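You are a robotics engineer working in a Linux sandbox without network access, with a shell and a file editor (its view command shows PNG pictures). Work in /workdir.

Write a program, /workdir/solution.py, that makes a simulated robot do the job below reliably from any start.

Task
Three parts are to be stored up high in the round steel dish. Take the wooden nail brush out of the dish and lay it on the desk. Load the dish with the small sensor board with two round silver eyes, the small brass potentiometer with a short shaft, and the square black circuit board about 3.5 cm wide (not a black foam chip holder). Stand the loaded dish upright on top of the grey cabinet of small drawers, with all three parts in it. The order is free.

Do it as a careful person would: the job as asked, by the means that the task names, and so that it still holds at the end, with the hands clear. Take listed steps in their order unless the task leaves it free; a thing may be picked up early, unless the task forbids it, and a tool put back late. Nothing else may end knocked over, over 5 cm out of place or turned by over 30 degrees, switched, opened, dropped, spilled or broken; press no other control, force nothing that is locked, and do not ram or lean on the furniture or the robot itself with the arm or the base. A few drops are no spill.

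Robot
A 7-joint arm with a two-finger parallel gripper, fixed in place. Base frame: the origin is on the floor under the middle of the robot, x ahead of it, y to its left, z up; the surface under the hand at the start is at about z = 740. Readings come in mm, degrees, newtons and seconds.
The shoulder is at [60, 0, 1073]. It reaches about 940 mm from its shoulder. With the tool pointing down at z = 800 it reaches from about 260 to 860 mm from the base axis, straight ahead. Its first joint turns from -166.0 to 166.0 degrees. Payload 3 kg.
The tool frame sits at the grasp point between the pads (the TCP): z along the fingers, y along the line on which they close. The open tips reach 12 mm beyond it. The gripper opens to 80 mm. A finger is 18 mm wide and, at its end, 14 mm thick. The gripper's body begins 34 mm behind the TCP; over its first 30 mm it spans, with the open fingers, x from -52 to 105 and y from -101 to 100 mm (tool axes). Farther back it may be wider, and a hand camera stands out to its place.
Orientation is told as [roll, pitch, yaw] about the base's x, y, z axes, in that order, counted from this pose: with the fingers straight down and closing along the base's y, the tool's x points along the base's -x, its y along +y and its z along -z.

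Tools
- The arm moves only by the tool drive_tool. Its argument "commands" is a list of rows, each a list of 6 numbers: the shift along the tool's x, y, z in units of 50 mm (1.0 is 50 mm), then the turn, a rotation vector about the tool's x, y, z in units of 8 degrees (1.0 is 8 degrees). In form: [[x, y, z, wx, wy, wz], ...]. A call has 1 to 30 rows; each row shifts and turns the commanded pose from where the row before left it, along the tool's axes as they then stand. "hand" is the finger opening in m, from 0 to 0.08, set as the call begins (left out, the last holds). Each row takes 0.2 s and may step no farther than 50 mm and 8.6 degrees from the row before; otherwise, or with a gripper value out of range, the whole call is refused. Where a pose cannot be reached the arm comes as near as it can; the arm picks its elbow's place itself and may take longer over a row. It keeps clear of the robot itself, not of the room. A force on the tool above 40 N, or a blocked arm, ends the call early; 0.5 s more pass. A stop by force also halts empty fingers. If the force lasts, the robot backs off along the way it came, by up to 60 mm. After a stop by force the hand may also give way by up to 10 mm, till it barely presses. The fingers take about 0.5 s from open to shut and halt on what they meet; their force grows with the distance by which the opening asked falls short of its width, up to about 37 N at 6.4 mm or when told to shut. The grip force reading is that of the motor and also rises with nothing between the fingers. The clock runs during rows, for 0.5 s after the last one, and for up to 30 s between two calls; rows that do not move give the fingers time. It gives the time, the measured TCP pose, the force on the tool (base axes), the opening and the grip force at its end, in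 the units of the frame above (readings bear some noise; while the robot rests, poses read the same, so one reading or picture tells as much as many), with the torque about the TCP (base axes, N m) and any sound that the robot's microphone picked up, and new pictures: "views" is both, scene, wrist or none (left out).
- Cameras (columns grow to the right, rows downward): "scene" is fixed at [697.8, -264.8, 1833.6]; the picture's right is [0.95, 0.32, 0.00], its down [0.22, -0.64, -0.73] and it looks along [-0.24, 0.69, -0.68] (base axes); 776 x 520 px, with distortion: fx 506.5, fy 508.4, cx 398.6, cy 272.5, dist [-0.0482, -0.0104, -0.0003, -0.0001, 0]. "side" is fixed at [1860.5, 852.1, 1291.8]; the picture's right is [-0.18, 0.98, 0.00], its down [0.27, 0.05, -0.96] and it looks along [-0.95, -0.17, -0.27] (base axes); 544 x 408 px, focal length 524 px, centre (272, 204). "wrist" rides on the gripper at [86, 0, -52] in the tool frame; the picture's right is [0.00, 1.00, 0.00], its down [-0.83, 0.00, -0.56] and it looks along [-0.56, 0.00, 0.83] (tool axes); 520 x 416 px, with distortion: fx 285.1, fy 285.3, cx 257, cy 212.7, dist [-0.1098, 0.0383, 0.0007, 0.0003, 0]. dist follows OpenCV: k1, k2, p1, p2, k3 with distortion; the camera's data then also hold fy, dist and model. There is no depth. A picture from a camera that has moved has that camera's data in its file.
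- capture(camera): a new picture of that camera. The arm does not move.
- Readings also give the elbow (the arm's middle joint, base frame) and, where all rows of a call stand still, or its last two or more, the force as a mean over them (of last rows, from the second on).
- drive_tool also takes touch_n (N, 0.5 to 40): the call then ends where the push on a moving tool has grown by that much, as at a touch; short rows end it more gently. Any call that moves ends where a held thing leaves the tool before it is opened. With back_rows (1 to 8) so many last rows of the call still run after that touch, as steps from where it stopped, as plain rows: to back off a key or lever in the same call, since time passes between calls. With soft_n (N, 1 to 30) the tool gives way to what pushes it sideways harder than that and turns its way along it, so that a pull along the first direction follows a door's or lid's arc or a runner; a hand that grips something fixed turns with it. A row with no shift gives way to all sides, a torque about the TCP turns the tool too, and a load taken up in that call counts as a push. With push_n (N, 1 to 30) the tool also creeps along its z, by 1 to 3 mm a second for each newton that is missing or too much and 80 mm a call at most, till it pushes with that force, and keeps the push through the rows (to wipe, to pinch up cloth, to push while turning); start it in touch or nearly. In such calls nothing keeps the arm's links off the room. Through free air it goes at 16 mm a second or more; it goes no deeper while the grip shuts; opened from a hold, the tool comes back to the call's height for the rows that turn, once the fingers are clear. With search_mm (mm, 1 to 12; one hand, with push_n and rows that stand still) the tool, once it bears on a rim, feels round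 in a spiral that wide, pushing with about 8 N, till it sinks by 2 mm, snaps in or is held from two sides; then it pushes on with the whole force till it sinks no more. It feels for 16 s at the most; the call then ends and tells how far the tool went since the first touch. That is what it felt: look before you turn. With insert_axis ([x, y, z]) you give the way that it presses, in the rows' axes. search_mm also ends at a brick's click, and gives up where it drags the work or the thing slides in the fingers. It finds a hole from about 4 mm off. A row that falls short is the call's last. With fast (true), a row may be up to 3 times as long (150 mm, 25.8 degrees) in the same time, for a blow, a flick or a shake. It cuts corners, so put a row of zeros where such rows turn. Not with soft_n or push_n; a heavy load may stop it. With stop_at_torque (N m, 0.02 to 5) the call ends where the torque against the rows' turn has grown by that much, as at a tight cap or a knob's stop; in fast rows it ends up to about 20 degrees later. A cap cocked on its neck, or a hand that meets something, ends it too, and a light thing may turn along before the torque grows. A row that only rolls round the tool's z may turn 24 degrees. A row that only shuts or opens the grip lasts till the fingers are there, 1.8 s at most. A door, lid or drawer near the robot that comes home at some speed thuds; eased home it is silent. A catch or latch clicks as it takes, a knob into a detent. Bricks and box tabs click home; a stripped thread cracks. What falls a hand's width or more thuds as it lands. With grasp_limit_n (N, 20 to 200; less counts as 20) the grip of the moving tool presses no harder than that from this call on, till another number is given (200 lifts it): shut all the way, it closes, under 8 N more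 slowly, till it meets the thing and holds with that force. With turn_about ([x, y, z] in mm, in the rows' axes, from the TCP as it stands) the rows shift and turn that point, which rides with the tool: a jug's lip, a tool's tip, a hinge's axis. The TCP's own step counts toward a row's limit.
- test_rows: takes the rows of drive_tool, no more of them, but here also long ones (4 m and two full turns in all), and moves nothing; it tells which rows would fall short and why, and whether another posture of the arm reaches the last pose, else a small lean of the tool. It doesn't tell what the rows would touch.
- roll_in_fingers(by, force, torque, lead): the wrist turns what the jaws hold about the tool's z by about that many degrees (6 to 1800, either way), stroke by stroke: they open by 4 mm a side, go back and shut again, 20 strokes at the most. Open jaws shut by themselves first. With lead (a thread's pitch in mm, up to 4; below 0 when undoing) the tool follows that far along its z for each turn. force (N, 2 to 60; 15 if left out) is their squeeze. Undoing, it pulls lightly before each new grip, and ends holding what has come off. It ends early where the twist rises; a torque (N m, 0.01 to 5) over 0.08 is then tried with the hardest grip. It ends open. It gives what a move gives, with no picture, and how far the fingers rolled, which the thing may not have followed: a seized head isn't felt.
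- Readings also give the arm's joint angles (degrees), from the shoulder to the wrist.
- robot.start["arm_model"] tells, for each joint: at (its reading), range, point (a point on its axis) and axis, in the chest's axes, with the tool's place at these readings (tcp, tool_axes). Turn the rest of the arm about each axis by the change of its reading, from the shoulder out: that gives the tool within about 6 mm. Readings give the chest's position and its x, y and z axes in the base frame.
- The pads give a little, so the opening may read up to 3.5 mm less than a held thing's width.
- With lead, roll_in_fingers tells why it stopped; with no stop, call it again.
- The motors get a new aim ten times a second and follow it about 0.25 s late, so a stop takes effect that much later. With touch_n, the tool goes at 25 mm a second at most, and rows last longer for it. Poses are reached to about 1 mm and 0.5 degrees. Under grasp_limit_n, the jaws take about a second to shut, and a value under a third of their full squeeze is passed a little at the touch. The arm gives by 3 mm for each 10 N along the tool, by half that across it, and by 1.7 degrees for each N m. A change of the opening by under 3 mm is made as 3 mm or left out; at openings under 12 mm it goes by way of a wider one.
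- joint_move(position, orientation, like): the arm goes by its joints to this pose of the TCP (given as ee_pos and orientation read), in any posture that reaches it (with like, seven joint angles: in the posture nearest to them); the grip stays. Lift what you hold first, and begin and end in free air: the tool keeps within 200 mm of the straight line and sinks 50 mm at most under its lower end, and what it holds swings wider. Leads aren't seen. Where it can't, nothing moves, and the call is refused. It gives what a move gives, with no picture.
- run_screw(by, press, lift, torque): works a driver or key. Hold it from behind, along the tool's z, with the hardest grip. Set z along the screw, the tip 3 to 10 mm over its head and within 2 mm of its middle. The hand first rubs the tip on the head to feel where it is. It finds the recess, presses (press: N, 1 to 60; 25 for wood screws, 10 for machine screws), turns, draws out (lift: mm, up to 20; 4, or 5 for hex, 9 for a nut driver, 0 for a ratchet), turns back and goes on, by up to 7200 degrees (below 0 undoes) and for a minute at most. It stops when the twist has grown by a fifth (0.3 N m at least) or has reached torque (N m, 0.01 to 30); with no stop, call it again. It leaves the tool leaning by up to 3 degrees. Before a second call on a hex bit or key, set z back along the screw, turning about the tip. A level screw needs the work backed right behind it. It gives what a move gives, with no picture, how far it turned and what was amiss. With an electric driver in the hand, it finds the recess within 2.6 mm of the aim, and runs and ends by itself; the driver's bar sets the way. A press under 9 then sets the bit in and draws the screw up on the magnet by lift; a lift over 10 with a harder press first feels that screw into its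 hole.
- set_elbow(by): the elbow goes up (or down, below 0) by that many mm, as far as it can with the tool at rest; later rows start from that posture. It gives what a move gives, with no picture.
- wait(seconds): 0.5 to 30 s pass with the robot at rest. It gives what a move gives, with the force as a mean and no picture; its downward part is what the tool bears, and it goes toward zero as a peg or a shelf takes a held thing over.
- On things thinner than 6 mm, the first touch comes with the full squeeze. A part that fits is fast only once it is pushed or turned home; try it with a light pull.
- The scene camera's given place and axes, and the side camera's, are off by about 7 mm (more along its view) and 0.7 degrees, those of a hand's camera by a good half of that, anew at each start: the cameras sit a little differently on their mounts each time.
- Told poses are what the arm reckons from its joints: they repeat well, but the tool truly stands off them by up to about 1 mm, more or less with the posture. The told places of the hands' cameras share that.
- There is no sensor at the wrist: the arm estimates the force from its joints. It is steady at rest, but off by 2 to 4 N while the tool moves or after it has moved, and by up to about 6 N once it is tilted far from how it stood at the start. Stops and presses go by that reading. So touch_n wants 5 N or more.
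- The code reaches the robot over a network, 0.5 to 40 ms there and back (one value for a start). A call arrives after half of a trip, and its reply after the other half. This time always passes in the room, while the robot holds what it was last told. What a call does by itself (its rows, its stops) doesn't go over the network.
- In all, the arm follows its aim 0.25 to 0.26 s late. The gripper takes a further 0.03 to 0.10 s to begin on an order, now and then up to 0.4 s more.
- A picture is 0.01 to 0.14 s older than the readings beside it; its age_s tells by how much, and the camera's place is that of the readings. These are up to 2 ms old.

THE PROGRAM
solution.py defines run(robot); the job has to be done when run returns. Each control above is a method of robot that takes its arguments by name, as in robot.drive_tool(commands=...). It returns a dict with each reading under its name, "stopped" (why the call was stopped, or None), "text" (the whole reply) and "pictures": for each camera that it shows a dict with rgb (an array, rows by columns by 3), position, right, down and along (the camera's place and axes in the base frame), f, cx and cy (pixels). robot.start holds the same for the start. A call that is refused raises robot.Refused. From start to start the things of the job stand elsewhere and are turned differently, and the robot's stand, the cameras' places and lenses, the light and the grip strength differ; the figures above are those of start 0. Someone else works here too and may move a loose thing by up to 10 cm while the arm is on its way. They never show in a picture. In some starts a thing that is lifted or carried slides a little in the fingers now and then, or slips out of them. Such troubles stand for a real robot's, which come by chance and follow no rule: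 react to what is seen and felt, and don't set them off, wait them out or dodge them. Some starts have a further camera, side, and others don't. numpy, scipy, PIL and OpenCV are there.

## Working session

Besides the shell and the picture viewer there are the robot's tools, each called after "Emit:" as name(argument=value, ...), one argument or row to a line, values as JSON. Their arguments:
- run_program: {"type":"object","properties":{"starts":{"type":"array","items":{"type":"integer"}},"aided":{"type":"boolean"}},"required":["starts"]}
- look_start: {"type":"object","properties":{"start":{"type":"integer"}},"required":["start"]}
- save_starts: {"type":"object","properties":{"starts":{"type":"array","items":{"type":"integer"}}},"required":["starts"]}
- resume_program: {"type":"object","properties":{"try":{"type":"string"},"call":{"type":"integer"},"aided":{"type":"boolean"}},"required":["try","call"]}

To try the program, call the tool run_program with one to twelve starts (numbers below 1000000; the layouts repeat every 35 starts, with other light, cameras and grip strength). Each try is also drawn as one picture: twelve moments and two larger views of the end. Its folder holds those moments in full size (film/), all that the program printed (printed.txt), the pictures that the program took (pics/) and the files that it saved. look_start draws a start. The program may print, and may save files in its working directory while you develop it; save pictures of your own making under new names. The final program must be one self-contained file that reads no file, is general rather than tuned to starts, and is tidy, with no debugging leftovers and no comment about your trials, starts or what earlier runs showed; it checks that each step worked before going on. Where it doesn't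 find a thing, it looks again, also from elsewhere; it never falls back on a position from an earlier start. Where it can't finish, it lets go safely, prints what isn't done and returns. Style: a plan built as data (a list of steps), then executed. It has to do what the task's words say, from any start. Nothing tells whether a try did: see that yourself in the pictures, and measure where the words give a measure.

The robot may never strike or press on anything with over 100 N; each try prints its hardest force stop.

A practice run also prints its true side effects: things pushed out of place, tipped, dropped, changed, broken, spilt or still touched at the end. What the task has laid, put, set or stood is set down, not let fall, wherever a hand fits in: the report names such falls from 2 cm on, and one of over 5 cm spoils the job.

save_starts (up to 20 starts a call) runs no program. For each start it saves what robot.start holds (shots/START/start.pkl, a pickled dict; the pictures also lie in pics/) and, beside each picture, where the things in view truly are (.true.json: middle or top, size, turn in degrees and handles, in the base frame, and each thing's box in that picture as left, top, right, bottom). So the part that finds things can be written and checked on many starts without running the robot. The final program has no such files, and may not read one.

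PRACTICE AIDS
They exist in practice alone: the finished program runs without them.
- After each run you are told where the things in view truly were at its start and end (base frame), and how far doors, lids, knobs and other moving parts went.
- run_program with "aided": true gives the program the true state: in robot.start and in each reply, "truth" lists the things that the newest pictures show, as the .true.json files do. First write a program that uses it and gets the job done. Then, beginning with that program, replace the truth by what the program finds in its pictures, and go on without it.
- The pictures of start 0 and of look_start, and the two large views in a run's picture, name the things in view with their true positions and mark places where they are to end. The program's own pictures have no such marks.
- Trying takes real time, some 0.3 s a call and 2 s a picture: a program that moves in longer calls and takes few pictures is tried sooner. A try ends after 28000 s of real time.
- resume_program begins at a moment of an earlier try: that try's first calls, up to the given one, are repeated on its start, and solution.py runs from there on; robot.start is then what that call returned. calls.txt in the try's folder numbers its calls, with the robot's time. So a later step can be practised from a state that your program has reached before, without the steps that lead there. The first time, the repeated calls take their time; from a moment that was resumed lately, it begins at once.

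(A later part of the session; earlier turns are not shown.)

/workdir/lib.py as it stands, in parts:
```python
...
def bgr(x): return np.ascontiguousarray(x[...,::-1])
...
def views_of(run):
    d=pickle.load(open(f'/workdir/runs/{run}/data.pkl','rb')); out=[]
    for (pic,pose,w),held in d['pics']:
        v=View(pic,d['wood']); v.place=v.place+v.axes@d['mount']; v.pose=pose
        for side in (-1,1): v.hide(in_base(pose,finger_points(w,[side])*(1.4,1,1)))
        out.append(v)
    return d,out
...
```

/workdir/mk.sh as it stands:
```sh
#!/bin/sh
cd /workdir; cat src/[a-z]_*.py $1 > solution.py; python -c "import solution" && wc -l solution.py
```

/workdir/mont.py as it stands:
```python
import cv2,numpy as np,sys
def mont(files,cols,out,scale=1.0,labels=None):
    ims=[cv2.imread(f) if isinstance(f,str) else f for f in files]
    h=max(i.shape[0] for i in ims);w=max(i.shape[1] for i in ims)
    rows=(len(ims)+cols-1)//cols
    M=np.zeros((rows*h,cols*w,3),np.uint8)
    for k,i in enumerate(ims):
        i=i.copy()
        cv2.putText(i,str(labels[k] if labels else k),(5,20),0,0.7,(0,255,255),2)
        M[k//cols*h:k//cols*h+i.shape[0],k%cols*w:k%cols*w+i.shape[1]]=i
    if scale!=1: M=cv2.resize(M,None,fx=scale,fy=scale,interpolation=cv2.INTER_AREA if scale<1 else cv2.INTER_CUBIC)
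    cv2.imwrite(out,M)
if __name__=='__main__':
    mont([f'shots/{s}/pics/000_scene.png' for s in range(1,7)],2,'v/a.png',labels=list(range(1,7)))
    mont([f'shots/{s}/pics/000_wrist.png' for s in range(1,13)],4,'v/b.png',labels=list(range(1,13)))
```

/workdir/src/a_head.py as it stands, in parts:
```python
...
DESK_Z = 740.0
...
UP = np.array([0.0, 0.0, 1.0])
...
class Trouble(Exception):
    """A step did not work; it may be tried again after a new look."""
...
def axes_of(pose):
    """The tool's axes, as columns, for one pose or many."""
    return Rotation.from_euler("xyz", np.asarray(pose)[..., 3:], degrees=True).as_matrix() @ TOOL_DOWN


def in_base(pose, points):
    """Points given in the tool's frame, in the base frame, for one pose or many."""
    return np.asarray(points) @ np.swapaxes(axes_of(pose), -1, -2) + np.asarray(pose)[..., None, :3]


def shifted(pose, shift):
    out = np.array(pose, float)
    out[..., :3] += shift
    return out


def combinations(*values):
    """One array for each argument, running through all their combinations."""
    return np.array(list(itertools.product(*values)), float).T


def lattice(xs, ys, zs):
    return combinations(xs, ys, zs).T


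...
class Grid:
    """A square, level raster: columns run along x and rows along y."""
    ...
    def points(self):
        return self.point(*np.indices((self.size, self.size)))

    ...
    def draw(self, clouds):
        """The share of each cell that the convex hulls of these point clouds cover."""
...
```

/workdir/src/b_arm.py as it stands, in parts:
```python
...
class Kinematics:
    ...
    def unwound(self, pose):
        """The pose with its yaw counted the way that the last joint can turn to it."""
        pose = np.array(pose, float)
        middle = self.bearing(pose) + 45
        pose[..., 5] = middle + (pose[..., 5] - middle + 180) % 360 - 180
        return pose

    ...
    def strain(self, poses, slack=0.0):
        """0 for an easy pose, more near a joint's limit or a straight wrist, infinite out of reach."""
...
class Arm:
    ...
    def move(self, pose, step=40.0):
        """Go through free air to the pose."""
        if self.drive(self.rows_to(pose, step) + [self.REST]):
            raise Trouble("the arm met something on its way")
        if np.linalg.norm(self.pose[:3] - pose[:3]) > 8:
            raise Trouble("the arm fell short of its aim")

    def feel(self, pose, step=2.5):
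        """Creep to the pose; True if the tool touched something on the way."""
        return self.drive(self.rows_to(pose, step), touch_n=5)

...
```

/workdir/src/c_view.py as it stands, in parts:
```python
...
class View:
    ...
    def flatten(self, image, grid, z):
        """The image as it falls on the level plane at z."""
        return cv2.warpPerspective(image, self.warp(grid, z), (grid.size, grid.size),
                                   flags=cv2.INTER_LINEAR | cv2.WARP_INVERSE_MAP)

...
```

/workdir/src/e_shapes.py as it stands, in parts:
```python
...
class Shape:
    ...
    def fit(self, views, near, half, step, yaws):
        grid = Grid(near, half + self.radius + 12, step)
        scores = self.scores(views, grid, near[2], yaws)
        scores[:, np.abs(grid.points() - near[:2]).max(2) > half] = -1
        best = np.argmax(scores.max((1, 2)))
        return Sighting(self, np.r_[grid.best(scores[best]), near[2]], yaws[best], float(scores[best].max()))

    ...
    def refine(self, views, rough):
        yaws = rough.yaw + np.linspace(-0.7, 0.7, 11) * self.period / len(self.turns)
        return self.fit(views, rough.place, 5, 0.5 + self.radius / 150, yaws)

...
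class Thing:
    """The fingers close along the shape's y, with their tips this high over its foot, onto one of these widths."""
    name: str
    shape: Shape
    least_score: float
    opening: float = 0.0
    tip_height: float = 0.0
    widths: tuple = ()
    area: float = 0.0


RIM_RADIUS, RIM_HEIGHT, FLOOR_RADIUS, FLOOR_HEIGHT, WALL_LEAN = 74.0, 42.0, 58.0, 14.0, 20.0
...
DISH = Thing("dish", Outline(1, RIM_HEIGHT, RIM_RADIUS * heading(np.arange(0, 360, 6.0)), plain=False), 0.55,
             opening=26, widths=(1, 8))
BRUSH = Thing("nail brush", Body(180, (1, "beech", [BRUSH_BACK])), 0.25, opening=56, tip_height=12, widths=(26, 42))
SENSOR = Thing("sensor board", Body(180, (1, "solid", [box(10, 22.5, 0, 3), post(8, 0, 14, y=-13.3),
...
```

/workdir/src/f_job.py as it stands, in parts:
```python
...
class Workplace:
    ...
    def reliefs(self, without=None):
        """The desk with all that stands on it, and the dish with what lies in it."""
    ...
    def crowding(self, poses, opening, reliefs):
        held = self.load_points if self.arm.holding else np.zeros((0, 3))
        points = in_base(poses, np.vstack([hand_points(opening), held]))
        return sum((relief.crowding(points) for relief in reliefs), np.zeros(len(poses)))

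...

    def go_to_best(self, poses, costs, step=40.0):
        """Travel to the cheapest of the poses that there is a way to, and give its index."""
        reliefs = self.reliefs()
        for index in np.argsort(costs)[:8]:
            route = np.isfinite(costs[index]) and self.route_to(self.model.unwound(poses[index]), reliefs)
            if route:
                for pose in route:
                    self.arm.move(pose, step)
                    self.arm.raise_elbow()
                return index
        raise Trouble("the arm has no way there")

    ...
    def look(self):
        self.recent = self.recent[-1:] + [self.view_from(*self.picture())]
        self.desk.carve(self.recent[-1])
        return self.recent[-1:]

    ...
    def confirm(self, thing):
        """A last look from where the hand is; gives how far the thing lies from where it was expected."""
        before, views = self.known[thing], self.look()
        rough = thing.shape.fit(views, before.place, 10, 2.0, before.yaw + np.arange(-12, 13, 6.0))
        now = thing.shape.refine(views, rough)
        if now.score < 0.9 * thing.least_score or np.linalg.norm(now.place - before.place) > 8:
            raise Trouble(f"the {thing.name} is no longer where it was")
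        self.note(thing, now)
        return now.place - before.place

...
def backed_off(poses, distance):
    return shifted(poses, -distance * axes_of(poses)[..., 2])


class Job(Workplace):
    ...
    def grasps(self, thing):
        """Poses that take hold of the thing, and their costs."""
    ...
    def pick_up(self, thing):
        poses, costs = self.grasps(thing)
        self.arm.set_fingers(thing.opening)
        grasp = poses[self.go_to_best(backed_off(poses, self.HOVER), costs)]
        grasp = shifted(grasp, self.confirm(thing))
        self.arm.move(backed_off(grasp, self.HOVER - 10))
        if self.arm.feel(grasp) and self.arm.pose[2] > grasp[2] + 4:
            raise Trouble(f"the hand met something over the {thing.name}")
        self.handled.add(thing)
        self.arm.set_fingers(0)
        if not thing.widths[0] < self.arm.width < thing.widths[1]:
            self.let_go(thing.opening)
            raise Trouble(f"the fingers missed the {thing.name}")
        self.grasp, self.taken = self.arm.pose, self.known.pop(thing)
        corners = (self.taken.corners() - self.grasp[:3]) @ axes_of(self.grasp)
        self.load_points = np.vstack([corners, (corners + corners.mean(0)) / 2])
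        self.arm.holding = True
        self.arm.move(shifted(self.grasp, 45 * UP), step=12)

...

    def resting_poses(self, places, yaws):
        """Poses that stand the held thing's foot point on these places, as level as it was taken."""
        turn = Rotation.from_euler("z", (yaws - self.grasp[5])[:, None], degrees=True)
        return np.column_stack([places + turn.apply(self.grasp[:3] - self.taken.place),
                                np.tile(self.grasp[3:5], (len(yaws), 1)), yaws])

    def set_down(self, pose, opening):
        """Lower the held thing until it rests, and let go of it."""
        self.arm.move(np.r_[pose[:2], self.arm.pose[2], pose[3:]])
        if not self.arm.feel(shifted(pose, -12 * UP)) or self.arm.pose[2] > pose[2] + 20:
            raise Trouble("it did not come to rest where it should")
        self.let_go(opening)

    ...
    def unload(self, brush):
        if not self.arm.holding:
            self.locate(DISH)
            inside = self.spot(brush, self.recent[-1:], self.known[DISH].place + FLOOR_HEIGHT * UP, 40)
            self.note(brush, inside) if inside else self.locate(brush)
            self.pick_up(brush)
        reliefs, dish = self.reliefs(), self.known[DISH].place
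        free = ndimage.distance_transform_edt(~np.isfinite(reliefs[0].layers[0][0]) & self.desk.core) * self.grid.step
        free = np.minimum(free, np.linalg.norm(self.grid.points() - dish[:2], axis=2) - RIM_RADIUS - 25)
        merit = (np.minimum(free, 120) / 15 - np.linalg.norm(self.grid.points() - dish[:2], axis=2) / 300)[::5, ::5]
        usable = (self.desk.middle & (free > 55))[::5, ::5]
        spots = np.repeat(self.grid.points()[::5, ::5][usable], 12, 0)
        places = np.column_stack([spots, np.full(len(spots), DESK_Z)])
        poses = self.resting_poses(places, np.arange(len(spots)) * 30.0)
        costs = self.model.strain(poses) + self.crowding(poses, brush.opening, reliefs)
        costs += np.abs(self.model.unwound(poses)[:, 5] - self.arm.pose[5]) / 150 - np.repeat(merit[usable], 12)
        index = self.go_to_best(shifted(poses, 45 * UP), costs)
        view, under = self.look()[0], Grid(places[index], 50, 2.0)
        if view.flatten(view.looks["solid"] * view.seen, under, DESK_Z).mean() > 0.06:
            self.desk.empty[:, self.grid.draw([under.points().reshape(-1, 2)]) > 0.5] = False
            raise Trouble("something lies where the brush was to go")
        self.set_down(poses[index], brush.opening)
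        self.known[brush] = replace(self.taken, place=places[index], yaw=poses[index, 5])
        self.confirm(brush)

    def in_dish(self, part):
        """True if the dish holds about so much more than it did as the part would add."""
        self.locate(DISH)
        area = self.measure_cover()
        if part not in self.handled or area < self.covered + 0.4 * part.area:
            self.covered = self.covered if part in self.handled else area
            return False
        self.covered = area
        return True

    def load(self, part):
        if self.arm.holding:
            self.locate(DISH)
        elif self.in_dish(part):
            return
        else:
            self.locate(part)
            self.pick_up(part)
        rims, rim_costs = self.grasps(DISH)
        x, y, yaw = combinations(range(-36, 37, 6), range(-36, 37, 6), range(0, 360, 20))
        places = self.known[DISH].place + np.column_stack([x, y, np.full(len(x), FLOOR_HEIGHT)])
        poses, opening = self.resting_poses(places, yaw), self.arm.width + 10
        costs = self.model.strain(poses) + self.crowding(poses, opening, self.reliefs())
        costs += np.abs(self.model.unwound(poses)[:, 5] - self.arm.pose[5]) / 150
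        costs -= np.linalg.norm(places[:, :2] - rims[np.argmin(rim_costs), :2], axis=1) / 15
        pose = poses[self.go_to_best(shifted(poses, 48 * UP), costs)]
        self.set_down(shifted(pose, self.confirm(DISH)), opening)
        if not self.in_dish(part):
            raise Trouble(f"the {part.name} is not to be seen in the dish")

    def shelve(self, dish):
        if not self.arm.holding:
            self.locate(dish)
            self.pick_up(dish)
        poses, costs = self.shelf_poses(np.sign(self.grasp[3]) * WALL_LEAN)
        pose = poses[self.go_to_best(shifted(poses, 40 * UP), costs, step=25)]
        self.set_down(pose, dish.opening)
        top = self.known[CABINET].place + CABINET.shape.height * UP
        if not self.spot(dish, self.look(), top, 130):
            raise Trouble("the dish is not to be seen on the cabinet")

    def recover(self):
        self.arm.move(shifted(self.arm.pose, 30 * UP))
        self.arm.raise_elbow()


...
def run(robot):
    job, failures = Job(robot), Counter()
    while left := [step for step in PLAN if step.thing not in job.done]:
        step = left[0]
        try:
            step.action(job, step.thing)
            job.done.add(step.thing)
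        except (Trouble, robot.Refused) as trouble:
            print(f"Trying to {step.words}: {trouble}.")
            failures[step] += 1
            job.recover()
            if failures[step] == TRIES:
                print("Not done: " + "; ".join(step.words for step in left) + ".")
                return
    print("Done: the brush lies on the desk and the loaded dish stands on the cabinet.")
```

Emit:
run_program(
  starts=[8,0],
)

```text
start 8: the program ran to its end; ended at 177 s after 118 calls; force stops 0; side effects: distance sensor is still touched; picture: runs/012_start8/film.png
truly, at the start (base frame, mm): nail brush middle [340.0, -200.0, 771.0], turned -90.0 degrees; electronics desk top [450.0, -480.0, 740.0], turned -90.0 degrees; distance sensor middle [430.0, -499.0, 747.0], turned 36.0 degrees; parts dish top [340.0, -200.0, 754.0], turned -90.0 degrees; brass potentiometer middle [483.0, -549.0, 748.0], turned 94.0 degrees; stepper driver board middle [238.0, -639.0, 744.0], turned -113.0 degrees; steel parts dish middle [340.0, -200.0, 761.0], turned -90.0 degrees; small parts cabinet top top [835.0, 10.0, 1040.0], turned -90.0 degrees
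truly, at the end (base frame, mm): nail brush middle [320.0, -415.0, 757.0], turned -90.0 degrees; electronics desk top [450.0, -480.0, 740.0], turned -90.0 degrees; distance sensor middle [381.0, -232.0, 839.0], turned 110.0 degrees; parts dish top [340.0, -200.0, 754.0], turned -90.0 degrees; brass potentiometer middle [483.0, -549.0, 748.0], turned 94.0 degrees; stepper driver board middle [238.0, -639.0, 744.0], turned -113.0 degrees; steel parts dish middle [340.0, -200.0, 761.0], turned -90.0 degrees; small parts cabinet top top [835.0, 10.0, 1040.0], turned -90.0 degrees; supply lead plug middle [513.0, -181.0, 768.0], turned -90.0 degrees; LED lamp board middle [505.0, -200.0, 749.0], turned -90.0 degrees; soldering iron middle [506.0, -414.0, 780.0], turned -90.0 degrees; supply lead middle [582.0, -211.0, 760.0]; iron stand middle [505.0, -428.0, 763.0], turned -90.0 degrees; iron cord middle [583.0, -325.0, 751.0]; cross screwdriver middle [575.0, -50.0, 755.0], turned -86.0 degrees; supply power key middle [668.0, -242.0, 793.0], slid to -0.0 (shut 0.0, open 2.0)
truly, parts that move: top second small parts cabinet drawer slides from 0 (shut) to 125 (open) mm: 0 at the start, 0 to 0 on the way, 0 at the end; top left small parts cabinet drawer slides from 0 (shut) to 125 (open) mm: 0 at the start, 0 to 0 on the way, 0 at the end; top third small parts cabinet drawer slides from 0 (shut) to 125 (open) mm: 0 at the start, 0 to 0 on the way, 0 at the end; top right small parts cabinet drawer slides from 0 (shut) to 125 (open) mm: 0 at the start, 0 to 0 on the way, 0 at the end; second right small parts cabinet drawer slides from 0 (shut) to 125 (open) mm: 0 at the start, 0 to 0 on the way, 0 at the end; heat dial turns from 0 (shut) to 270 (open) degrees: 0 at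 the start, 0 to 0 on the way, 0 at the end; station power key slides from 0 (shut) to 2 (open) mm: -0 at the start, -0 to -0 on the way, -0 at the end; fan rotor turns from 0 (shut) to 360 (open) degrees: 0 at the start, 0 to 0 on the way, 0 at the end
Trying to put the sensor board in the dish: the sensor board is no longer where it was.
Trying to put the sensor board in the dish: the arm has no way there.
Trying to put the sensor board in the dish: the dish is no longer where it was.
Trying to put the sensor board in the dish: the dish is no longer where it was.
Trying to put the sensor board in the dish: the dish is no longer where it was.
Not done: put the sensor board in the dish; put the black board in the dish; put the potentiometer in the dish; stand the dish on the cabinet.

start 0: the program ran to its end; ended at 155 s after 134 calls; force stops 0; side effects: none; picture: runs/012_start0/film.png
truly, at the start (base frame, mm): nail brush middle [200.0, 390.0, 771.0], turned 0.0 degrees; electronics desk top [480.0, 500.0, 740.0], turned 0.0 degrees; distance sensor middle [290.0, 268.0, 747.0], turned 26.0 degrees; parts dish top [200.0, 390.0, 754.0], turned 0.0 degrees; brass potentiometer middle [575.0, 391.0, 748.0], turned -44.0 degrees; stepper driver board middle [607.0, 328.0, 744.0], turned 161.0 degrees; steel parts dish middle [200.0, 390.0, 761.0], turned 0.0 degrees; small parts cabinet top top [-10.0, 885.0, 1040.0], turned 0.0 degrees
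truly, at the end (base frame, mm): nail brush middle [241.0, 405.0, 788.0], turned 1.0 degrees; electronics desk top [480.0, 500.0, 740.0], turned 0.0 degrees; distance sensor middle [290.0, 268.0, 747.0], turned 26.0 degrees; parts dish top [200.0, 390.0, 754.0], turned 0.0 degrees; brass potentiometer middle [575.0, 391.0, 748.0], turned -44.0 degrees; stepper driver board middle [607.0, 328.0, 744.0], turned 161.0 degrees; steel parts dish middle [200.0, 390.0, 761.0], turned 0.0 degrees; small parts cabinet top top [-10.0, 885.0, 1040.0], turned 0.0 degrees; supply lead plug middle [181.0, 563.0, 768.0], turned 0.0 degrees; LED lamp board middle [200.0, 555.0, 749.0], turned 0.0 degrees; soldering iron middle [414.0, 556.0, 780.0], turned 0.0 degrees; supply lead middle [210.0, 632.0, 760.0]; iron stand middle [428.0, 555.0, 763.0], turned 0.0 degrees; iron cord middle [325.0, 633.0, 751.0]; cross screwdriver middle [50.0, 625.0, 755.0], turned 4.0 degrees; voltage dial middle [288.0, 712.0, 786.0], turned to 0.0 degrees (shut 0.0, open 270.0)
truly, parts that move: top left small parts cabinet drawer slides from 0 (shut) to 125 (open) mm: 0 at the start, 0 to 0 on the way, 0 at the end; top second small parts cabinet drawer slides from 0 (shut) to 125 (open) mm: 0 at the start, 0 to 0 on the way, 0 at the end; top third small parts cabinet drawer slides from 0 (shut) to 125 (open) mm: 0 at the start, 0 to 0 on the way, 0 at the end; second left small parts cabinet drawer slides from 0 (shut) to 125 (open) mm: 0 at the start, 0 to 0 on the way, 0 at the end; top right small parts cabinet drawer slides from 0 (shut) to 125 (open) mm: 0 at the start, 0 to 0 on the way, 0 at the end; second right small parts cabinet drawer slides from 0 (shut) to 125 (open) mm: 0 at the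 start, 0 to 0 on the way, 0 at the end; voltage dial turns from 0 (shut) to 270 (open) degrees: 0 at the start, 0 to 0 on the way, 0 at the end; heat dial turns from 0 (shut) to 270 (open) degrees: 0 at the start, 0 to 0 on the way, 0 at the end
Trying to lay the nail brush on the desk: it slipped out of the fingers.
Trying to lay the nail brush on the desk: the nail brush is no longer where it was.
Trying to lay the nail brush on the desk: the nail brush is no longer where it was.
Trying to lay the nail brush on the desk: the hand met something over the nail brush.
Trying to lay the nail brush on the desk: the nail brush is no longer where it was.
Not done: lay the nail brush on the desk; put the sensor board in the dish; put the black board in the dish; put the potentiometer in the dish; stand the dish on the cabinet.
```

```bash
cd /workdir && cat > lg.sh <<'EOF'
#!/bin/sh
# compact log: lg.sh run [from-pattern]
awk '/ picture /{printf " %s",$3; next}{printf "\n%s",$0}' runs/$1/log.txt | sed -e 's/go_to_best/go/' -e 's/, /,/g' -e 's/set_fingers/grip/' -e 's/Trouble//' -e 's/^ *//' | sed -n "/${2:-mount}/,\$p" | cut -c1-175
EOF
chmod +x lg.sh; ./lg.sh 012_start8 | sed -n '1,60p'; echo; ./lg.sh 012_start0 'spot nail' | head -44
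```

```text
27.5 survey mount [3.7,3.1,-8.5]
35.3 go [251,-518,1396,0,-12,-70] cost 1.0 q [-44,0,-25,74,0,95,0] #6
38.2 go [478,-357,1397,0,-12,-40] cost 1.0 q [-29,-1,-11,74,0,95,0] #7
41.2 go [601,-110,1396,0,-12,-12] cost 1.0 q [-14,0,3,73,0,95,0] #8
44.3 go [587,165,1396,0,-12,17] cost 1.0 q [1,-1,16,74,0,95,0] #9
44.3 guesses cabinet [[832,7],[71,-923]]
58.5 go [721,-31,1321,0,-12,18] cost 1.0 q [-10,18,8,60,2,91,-21] #10
60.9 go [687,53,1372,0,-12,-18] cost 1.5 q [2,16,7,55,-7,98,24] #11
60.9 spot cabinet ([832,9,740],90,0.61)
60.9 guesses dish [[340,-200],[378,104],[344,84],[374,-208]]
74.6 go [403,-222,979,0,24,-17] cost 0.2 q [-19,-3,-12,134,-6,73,-10] #12
74.6 spot dish ([341,-198,740],0,0.83)
74.6 spot nail brush ([339,-200,754],91,0.49)
77.5 grip 56 -> 56.0
82.4 go [339,-212,837,0,-10,91] cost 1.5 q [-5,0,-33,160,19,27,-146] #13
82.4 confirm nail brush [0.8,-4.0,0.0] ([340,-204,754],89,0.76)
88.3 feel False at [340.8,-204.9,779.3] aim [340.3,-205.3,779.4] F [-1.4,-1.9,0.3] w 56.0
89.6 grip 0 -> 35.8
95.4 go [320,-421,810,0,-10,90] cost -7.0 q [-33,24,-25,131,26,38,-168] #14
101.2 feel True at [320.1,-420.6,765.1] aim [320.2,-421.1,753.1] F [-0.8,-0.9,1.5] w 35.8
102.5 grip 56 -> 55.7 #15
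104.2 confirm nail brush [0.8,0.0,0.0] ([321,-420,740],47968,0.36)
108.6 go [380,-144,979,0,24,55] cost 0.6 q [-6,-22,-8,155,-30,59,-50] #16
108.6 spot dish ([343,-199,740],0,0.8)
108.6 measure_cover 0.0
108.6 guesses sensor board [[426,-496],[568,40],[502,-224],[502,-180]]
114.5 go [479,-457,882,0,24,36] cost 0.4 q [-25,30,-19,108,-18,49,-66] #17
114.5 spot sensor board ([427,-497,740],127,0.89)
116.8 grip 60 -> 59.8
121.8 go [428,-497,811,0,0,-53] cost 5.8 q [-38,35,-16,111,15,36,-10] #18
121.8 confirm RAISED ('the sensor board is no longer where it was') [428,-497,811,0,0,-53] [-38,35,-16,111,15,36,-10] None
126.8 go [383,-252,977,0,24,-53] cost 0.2 q [-24,-3,-16,134,4,72,11] #19
126.8 spot dish ([339,-196,740],0,0.81)
126.8 measure_cover 0.0
131.6 go [465,-548,879,0,24,-54] cost 0.2 q [-44,55,-16,61,12,90,-5] #20
131.6 spot sensor board ([349,-552,740],139,0.83)
134.9 go [379,-610,881,0,24,-62] cost 0.3 q [-52,57,-18,57,14,92,-6] #21
134.9 spot sensor board ([350,-551,740],139,0.87)
136.8 grip 60 -> 59.8
139.9 go [350,-551,812,0,0,-41] cost 0.0 q [-48,36,-15,110,14,36,-31] #22
139.9 confirm sensor board [0.7,-1.3,0.0] ([351,-552,740],139,0.81)
145.7 feel False at [350.7,-551.8,753.0] aim [350.8,-551.9,753.5] F [0.0,-1.0,-0.2] w 59.8
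147.1 grip 0 -> 44.2
148.6 go RAISED ('the arm has no way there') [351,-552,798,0,0,-41] [-48,38,-14,109,15,35,-31] None
154.7 go [393,-234,978,0,24,-35] cost 0.3 q [-23,-3,-12,134,0,73,0] #23
154.7 spot dish ([341,-198,740],0,0.8)
159.8 go [377,-234,815,0,0,20] cost 26.6 q [-27,9,-9,156,4,15,-59] #24
159.8 confirm RAISED ('the dish is no longer where it was') [377,-234,815,0,0,20] [-27,9,-9,156,4,15,-59] None
163.3 go [331,-202,974,0,18,19] cost 1.7 q [-25,-22,-5,155,-18,60,-38] #25
163.3 spot dish ([340,-201,740],0,0.78)
167.4 go [376,-237,815,0,0,0] cost 26.2 q [-27,9,-9,156,6,15,-41] #26
167.4 confirm RAISED ('the dish is no longer where it was') [376,-237,815,0,0,0] [-27,9,-9,156,6,15,-41] None
170.9 go [407,-200,978,0,24,0] cost 0.2 q [-20,-6,-5,137,-12,70,-19] #27
170.9 spot dish ([341,-198,740],0,0.81)
175.7 go [377,-234,816,0,0,20] cost 26.4 q [-27,9,-8,156,5,15,-60] #28
175.7 confirm RAISED ('the dish is no longer where it was') [377,-234,816,0,0,20] [-27,9,-8,156,5,15,-60] None
cpu 56

78.5 spot nail brush ([199,388,754],0,0.48)
81.2 grip 56 -> 55.9
85.7 go [199,388,836,0,0,180] cost 0.7 q [51,7,18,154,-6,20,-105] #13
85.7 confirm nail brush [2.8,2.0,0.0] ([202,390,754],0,0.67)
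91.6 feel False at [202.3,390.7,778.5] aim [202.0,390.3,778.0] F [-0.1,0.6,-0.5] w 55.9
93.0 grip 0 -> 35.5
97.0 move RAISED Slipped('it slipped out of the fingers') [341,410,814,0,0,180] [42,20,12,137,-11,24,-116] stopped in row 5: the held thing left the tool; the commanded pose i
97.0 go RAISED Slipped('it slipped out of the fingers') [341,410,814,0,0,180] [42,20,12,137,-11,24,-116] stopped in row 5: the held thing left the tool; the commanded pose is 
102.1 go [132,391,923,0,24,179] cost 1.7 q [61,-11,25,155,-33,38,-66] #14
102.1 spot dish ([198,392,740],0,0.73)
102.1 spot nail brush None
102.1 guesses nail brush [[200,382],[448,654],[-184,292],[-164,770]]
106.7 go [155,383,1000,0,18,178] cost 1.4 q [66,-22,16,154,-16,46,-86] #15
106.7 spot nail brush ([245,408,740],3,0.45)
109.3 go [197,414,938,0,18,173] cost 0.4 q [58,-7,17,149,-26,38,-77] #16
109.3 spot nail brush ([238,407,740],5,0.53)
111.8 grip 56 -> 56.2
114.3 go [238,406,822,0,0,185] cost 10.1 q [50,13,15,148,-10,20,-112] #17
114.3 confirm RAISED ('the nail brush is no longer where it was') [238,406,822,0,0,185] [50,13,15,148,-10,20,-112] None
118.7 go [132,394,979,0,24,179] cost 0.3 q [61,-19,27,153,-22,45,-76] #18
118.7 spot dish ([199,392,740],-1,0.72)
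118.7 spot nail brush None
122.1 go [190,412,939,0,18,174] cost 0.4 q [54,-8,22,150,-25,38,-77] #19
122.1 spot nail brush ([239,406,740],5,0.52)
123.9 grip 56 -> 56.2
126.4 go [228,405,823,0,10,185] cost 10.2 q [48,13,16,149,-42,18,-82] #20
126.4 confirm RAISED ('the nail brush is no longer where it was') [228,405,823,0,10,185] [48,13,16,149,-42,18,-82] None
130.7 go [132,394,977,0,24,178] cost 0.5 q [57,-20,31,154,-21,44,-77] #21
130.7 spot dish ([198,392,740],-1,0.72)
130.7 spot nail brush None
134.1 go [191,411,939,0,18,174] cost 0.4 q [50,-9,26,150,-24,37,-79] #22
134.1 spot nail brush ([238,407,740],5,0.53)
136.2 grip 56 -> 56.2
138.7 go [238,407,822,0,0,185] cost 10.2 q [42,14,22,147,-15,20,-108] #23
138.7 confirm nail brush [6.8,2.4,0.0] ([245,409,740],-1,0.25)
142.6 feel True at [244.5,409.6,794.2] aim [245.2,409.0,764.0] F [-1.1,-0.1,3.2] w 56.2
147.9 go [131,394,979,0,24,178] cost 0.4 q [78,-17,10,153,-29,47,-71] #24
147.9 spot dish ([198,392,740],0,0.72)
147.9 spot nail brush None
150.4 go [180,416,933,0,24,174] cost 0.3 q [72,-6,8,149,-36,41,-65] #25
150.4 spot nail brush ([238,406,740],5,0.52)
152.2 grip 56 -> 56.2
154.1 go [238,406,822,0,0,185] cost 10.4 q [58,13,8,148,-5,19,-115] #26
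154.1 confirm RAISED ('the nail brush is no longer where it was') [238,406,822,0,0,185] [58,13,8,148,-5,19,-115] None
```

```bash
cd /workdir && python -c "
from lib import *
d,vs=views_of('012_start8')
I=[bgr(vs[i].rgb) for i in (24,26)]
for i in (24,26,28):
    f=DISH.shape.fit([vs[i]],np.array([341,-198,740.]),20,2.,np.zeros(1)); print(f.place,f.score,DISH.shape.refine([vs[i]],f).score)
d,vs=views_of('012_start0')
I+=[bgr(vs[i].rgb) for i in (16,23)]
mont(I,4,'v/a.png',0.7)
"
```

```text
[ 351. -202.  740.] 0.4021463394165039 0.3606901168823242
[ 341. -200.  740.] 0.3276326656341553 0.3323057293891907
[ 351. -202.  740.] 0.3850399851799011 0.36295998096466064
```

View /workdir/v/a.png

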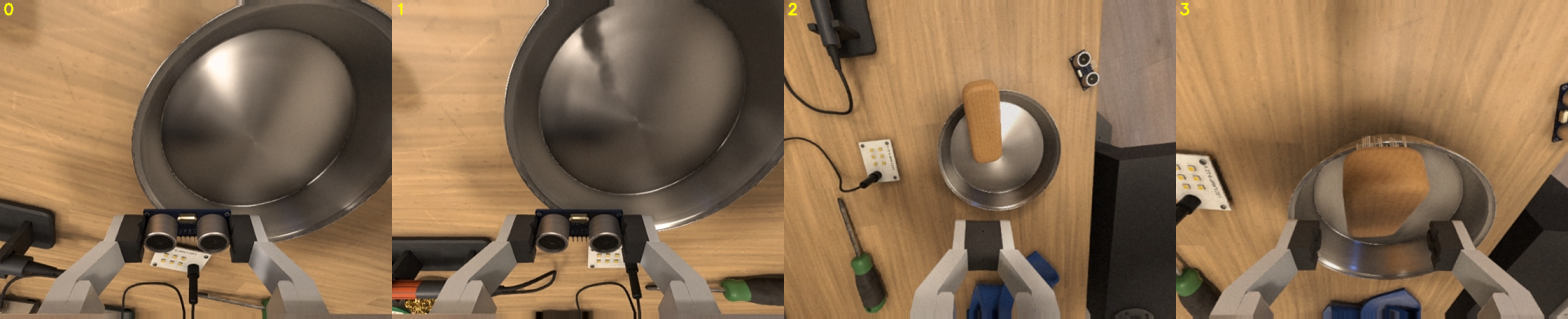

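```bash
cd /workdir && python - <<'EOF'
s=open('src/e_shapes.py').read()
s=s.replace('''    area: float = 0.0
''','''    leeway: float = 5.0
    area: float = 0.0
''')
s=s.replace('''0.25, opening=56, tip_height=12, widths=(26, 42))''','''0.25,
              opening=58, tip_height=12, widths=(26, 44), leeway=36)''')
open('src/e_shapes.py','w').write(s)
s=open('src/f_job.py').read()
s=s.replace('''        rough = thing.shape.fit(views, before.place, 10, 2.0, before.yaw + np.arange(-12, 13, 6.0))
''','''        rough = thing.shape.fit(views, before.place, 26, 2.0, before.yaw + np.arange(-18, 19, 6.0))
''')
s=s.replace("now.score < 0.9 * thing.least_score or np.linalg.norm(now.place - before.place) > 8","now.score < 0.8 * thing.least_score or np.linalg.norm(now.place - before.place) > 22")
s=s.replace('''        grasp = poses[self.go_to_best(backed_off(poses, self.HOVER), costs)]
        grasp = shifted(grasp, self.confirm(thing))
        self.arm.move(backed_off(grasp, self.HOVER - 10))
        if self.arm.feel(grasp) and self.arm.pose[2] > grasp[2] + 4:
''','''        choice = self.go_to_best(backed_off(poses, self.HOVER), costs)
        self.confirm(thing)
        grasp = self.grasps(thing)[0][choice]
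        self.arm.move(backed_off(grasp, self.HOVER - 6))
        if self.arm.feel(grasp) and self.arm.pose[2] > grasp[2] + thing.leeway:
''')
s=s.replace('''        self.grasp, self.taken = self.arm.pose, self.known.pop(thing)
        corners = (self.taken.corners() - self.grasp[:3]) @ axes_of(self.grasp)
        self.load_points = np.vstack([corners, (corners + corners.mean(0)) / 2])
''','''        self.grasp, self.taken = self.arm.pose, self.known.pop(thing)
        corners = np.vstack([self.taken.place, self.taken.corners(), (self.taken.corners() + self.taken.place) / 2])
        self.load_points = (corners - grasp[:3]) @ axes_of(grasp)
''')
i=s.index("    def resting_poses"); j=s.index("    def set_down")
s=s[:i]+'''    def carry_over(self, places, costs, opening, height):
        """Carry the held thing to over the best of these places, and give the pose that would set it down there."""
        index, tilt, yaw = combinations(range(len(places)), range(-20, 21, 10), range(0, 360, 20))
        index = index.astype(int)
        poses = np.column_stack([places[index], 0 * yaw, self.grasp[4] + tilt, self.grasp[5] + yaw])
        poses[:, :3] -= axes_of(poses) @ self.load_points[0]
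        costs = costs[index] + np.abs(tilt) / 10 + np.abs(self.model.unwound(poses)[:, 5] - self.arm.pose[5]) / 150
        costs += self.model.strain(poses) + self.crowding(poses, opening, self.reliefs())
        choice = self.go_to_best(shifted(poses, height * UP), costs)
        return poses[choice], places[index[choice]]

'''+s[j:]
i=s.index("        reliefs, dish = self.reliefs(), self.known[DISH].place"); j=s.index("    def in_dish")
s=s[:i]+'''        pose, place = self.carry_over(*self.free_places(), brush.opening, 50)
        view, under = self.look()[0], Grid(place, 50, 2.0)
        if view.flatten(view.looks["solid"] * view.seen, under, DESK_Z).mean() > 0.06:
            self.desk.empty[:, self.grid.draw([under.points().reshape(-1, 2)]) > 0.5] = False
            raise Trouble("something lies where the brush was to go")
        self.set_down(pose, brush.opening)
        self.known[brush] = replace(self.taken, place=place, yaw=pose[5])
        self.confirm(brush)

    def free_places(self):
        """Bare places on the desk, not far from the dish, and their costs."""
        bare = np.isinf(self.reliefs()[0].layers[0][0]) & self.desk.core
        to_dish = np.linalg.norm(self.grid.points() - self.known[DISH].place[:2], axis=2)
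        room = np.minimum(ndimage.distance_transform_edt(bare) * self.grid.step, to_dish - RIM_RADIUS - 25)
        costs = np.where(self.desk.middle & (room > 55), to_dish / 300 - np.minimum(room, 120) / 15, np.inf)[::6, ::6]
        best = np.argsort(costs.ravel())[:40]
        spots = self.grid.points()[::6, ::6].reshape(-1, 2)[best]
        return np.column_stack([spots, np.full(len(best), DESK_Z)]), costs.ravel()[best]

'''+s[j:]
i=s.index("        x, y, yaw = combinations(range(-36"); j=s.index("        if not self.in_dish(part):\n            raise")
s=s[:i]+'''        offsets = lattice(range(-32, 33, 8), range(-32, 33, 8), [FLOOR_HEIGHT])
        places = self.known[DISH].place + offsets[np.hypot(*offsets[:, :2].T) < 35]
        opening = self.arm.width + 10
        pose, _ = self.carry_over(places, -np.linalg.norm(places - rims[np.argmin(rim_costs), :3], axis=1) / 30,
                                  opening, 70)
        self.set_down(shifted(pose, self.confirm(DISH)), opening)
'''+s[j:]
s=s.replace("    def go_to_best(self, poses, costs, step=40.0):","    def go_to_best(self, poses, costs):")
s=s.replace("self.arm.move(pose, step)\n","self.arm.move(pose, step=22 if self.arm.holding else 42)\n")
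s=s.replace("costs, step=25)]","costs)]")
s=s.replace('''    def recover(self):
''','''    def recover(self, thing, trouble):
        if isinstance(trouble, Slipped):
            self.known[thing] = replace(self.taken, place=np.r_[in_base(self.arm.pose, self.load_points)[0, :2], DESK_Z])
''')
s=s.replace("job.recover()","job.recover(step.thing, trouble)")
open('src/f_job.py','w').write(s)
EOF
./mk.sh debug.py
```

```text
1072 solution.py
```

Emit:
run_program(
  starts=[8,0],
)

```text
start 8: the program ran to its end; ended at 724 s after 557 calls; force stops 0; side effects: none; picture: runs/013_start8/film.png
truly, at the start (base frame, mm): nail brush middle [340.0, -200.0, 771.0], turned -90.0 degrees; electronics desk top [450.0, -480.0, 740.0], turned -90.0 degrees; distance sensor middle [430.0, -499.0, 747.0], turned 36.0 degrees; parts dish top [340.0, -200.0, 754.0], turned -90.0 degrees; brass potentiometer middle [483.0, -549.0, 748.0], turned 94.0 degrees; stepper driver board middle [238.0, -639.0, 744.0], turned -113.0 degrees; steel parts dish middle [340.0, -200.0, 761.0], turned -90.0 degrees; small parts cabinet top top [835.0, 10.0, 1040.0], turned -90.0 degrees
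truly, at the end (base frame, mm): nail brush middle [316.0, -413.0, 757.0], turned -91.0 degrees; electronics desk top [450.0, -480.0, 740.0], turned -90.0 degrees; distance sensor middle [344.0, -208.0, 761.0], turned 36.0 degrees; parts dish top [340.0, -200.0, 754.0], turned -90.0 degrees; brass potentiometer middle [483.0, -549.0, 748.0], turned 94.0 degrees; stepper driver board middle [330.0, -168.0, 758.0], turned -72.0 degrees; steel parts dish middle [340.0, -200.0, 761.0], turned -90.0 degrees; small parts cabinet top top [835.0, 10.0, 1040.0], turned -90.0 degrees; spare relay middle [782.0, 156.0, 978.0], turned -83.0 degrees; spare relay middle [782.0, 183.0, 978.0], turned -91.0 degrees; heat sink middle [780.0, 127.0, 906.0], turned -81.0 degrees; heat sink middle [780.0, 155.0, 906.0], turned -97.0 degrees; heat sink middle [780.0, 183.0, 906.0], turned -81.0 degrees; spare relay middle [826.0, 169.0, 978.0], turned -94.0 degrees; top left small parts cabinet drawer middle [830.0, 155.0, 988.0], slid to 0.0 (shut 0.0, open 125.0); film capacitor middle [785.0, -10.0, 903.0], turned -85.0 degrees
truly, parts that move: top second small parts cabinet drawer slides from 0 (shut) to 125 (open) mm: 0 at the start, 0 to 0 on the way, 0 at the end; top left small parts cabinet drawer slides from 0 (shut) to 125 (open) mm: 0 at the start, 0 to 0 on the way, 0 at the end; top third small parts cabinet drawer slides from 0 (shut) to 125 (open) mm: 0 at the start, 0 to 0 on the way, 0 at the end; top right small parts cabinet drawer slides from 0 (shut) to 125 (open) mm: 0 at the start, 0 to 0 on the way, 0 at the end; second right small parts cabinet drawer slides from 0 (shut) to 125 (open) mm: 0 at the start, 0 to 0 on the way, 0 at the end; heat dial turns from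 0 (shut) to 270 (open) degrees: 0 at the start, 0 to 0 on the way, 0 at the end; station power key slides from 0 (shut) to 2 (open) mm: -0 at the start, -0 to -0 on the way, -0 at the end; second third small parts cabinet drawer slides from 0 (shut) to 125 (open) mm: 0 at the start, 0 to 0 on the way, 0 at the end
Trying to put the black board in the dish: the black board is not to be seen in the dish.
Trying to put the black board in the dish: the black board is not to be seen.
Trying to put the black board in the dish: the black board is not to be seen.
Trying to put the black board in the dish: the black board is not to be seen.
Trying to put the black board in the dish: the black board is not to be seen.
Not done: put the black board in the dish; put the potentiometer in the dish; stand the dish on the cabinet.

start 0: the program ran to its end; ended at 662 s after 508 calls; force stops 0; side effects: none; picture: runs/013_start0/film.png
truly, at the start (base frame, mm): nail brush middle [200.0, 390.0, 771.0], turned 0.0 degrees; electronics desk top [480.0, 500.0, 740.0], turned 0.0 degrees; distance sensor middle [290.0, 268.0, 747.0], turned 26.0 degrees; parts dish top [200.0, 390.0, 754.0], turned 0.0 degrees; brass potentiometer middle [575.0, 391.0, 748.0], turned -44.0 degrees; stepper driver board middle [607.0, 328.0, 744.0], turned 161.0 degrees; steel parts dish middle [200.0, 390.0, 761.0], turned 0.0 degrees; small parts cabinet top top [-10.0, 885.0, 1040.0], turned 0.0 degrees
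truly, at the end (base frame, mm): nail brush middle [433.0, 400.0, 757.0], turned 0.0 degrees; electronics desk top [480.0, 500.0, 740.0], turned 0.0 degrees; distance sensor middle [200.0, 379.0, 761.0], turned 25.0 degrees; parts dish top [200.0, 390.0, 754.0], turned 0.0 degrees; brass potentiometer middle [575.0, 391.0, 748.0], turned -44.0 degrees; stepper driver board middle [190.0, 376.0, 772.0], turned 66.0 degrees; steel parts dish middle [200.0, 390.0, 761.0], turned 0.0 degrees; small parts cabinet top top [-10.0, 885.0, 1040.0], turned 0.0 degrees; microfibre cloth middle [-108.0, 389.0, 761.0], its own corners [[-211.0, 434.0, 743.0], [-95.0, 470.0, 743.0], [22.0, 339.0, 743.0], [-167.0, 389.0, 804.0]], 28% lying open; cross screwdriver middle [50.0, 625.0, 755.0], turned 4.0 degrees; spare relay middle [-156.0, 831.0, 978.0], turned 7.0 degrees; spare relay middle [-183.0, 831.0, 978.0], turned -1.0 degrees; heat sink middle [-156.0, 829.0, 906.0], turned -7.0 degrees; heat sink middle [-184.0, 829.0, 906.0], turned 9.0 degrees; film capacitor middle [40.0, 835.0, 903.0], turned -12.0 degrees; top second small parts cabinet drawer middle [-58.0, 880.0, 988.0], slid to 0.0 (shut 0.0, open 125.0)
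truly, parts that move: top left small parts cabinet drawer slides from 0 (shut) to 125 (open) mm: 0 at the start, 0 to 0 on the way, 0 at the end; top second small parts cabinet drawer slides from 0 (shut) to 125 (open) mm: 0 at the start, 0 to 0 on the way, 0 at the end; top third small parts cabinet drawer slides from 0 (shut) to 125 (open) mm: 0 at the start, 0 to 0 on the way, 0 at the end; second left small parts cabinet drawer slides from 0 (shut) to 125 (open) mm: 0 at the start, 0 to 0 on the way, 0 at the end; top right small parts cabinet drawer slides from 0 (shut) to 125 (open) mm: 0 at the start, 0 to 0 on the way, 0 at the end; second right small parts cabinet drawer slides from 0 (shut) to 125 (open) mm: 0 at the start, 0 to 0 on the way, 0 at the end; voltage dial turns from 0 (shut) to 270 (open) degrees: 0 at the start, 0 to 0 on the way, 0 at the end; heat dial turns from 0 (shut) to 270 (open) degrees: 0 at the start, 0 to 0 on the way, 0 at the end
Trying to put the sensor board in the dish: the sensor board is not to be seen in the dish.
Trying to put the black board in the dish: it slipped out of the fingers.
Trying to put the black board in the dish: the black board is not to be seen in the dish.
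Trying to put the black board in the dish: the black board is not to be seen.
Trying to put the black board in the dish: the black board is not to be seen.
Trying to put the black board in the dish: the black board is not to be seen.
Not done: put the black board in the dish; put the potentiometer in the dish; stand the dish on the cabinet.
```

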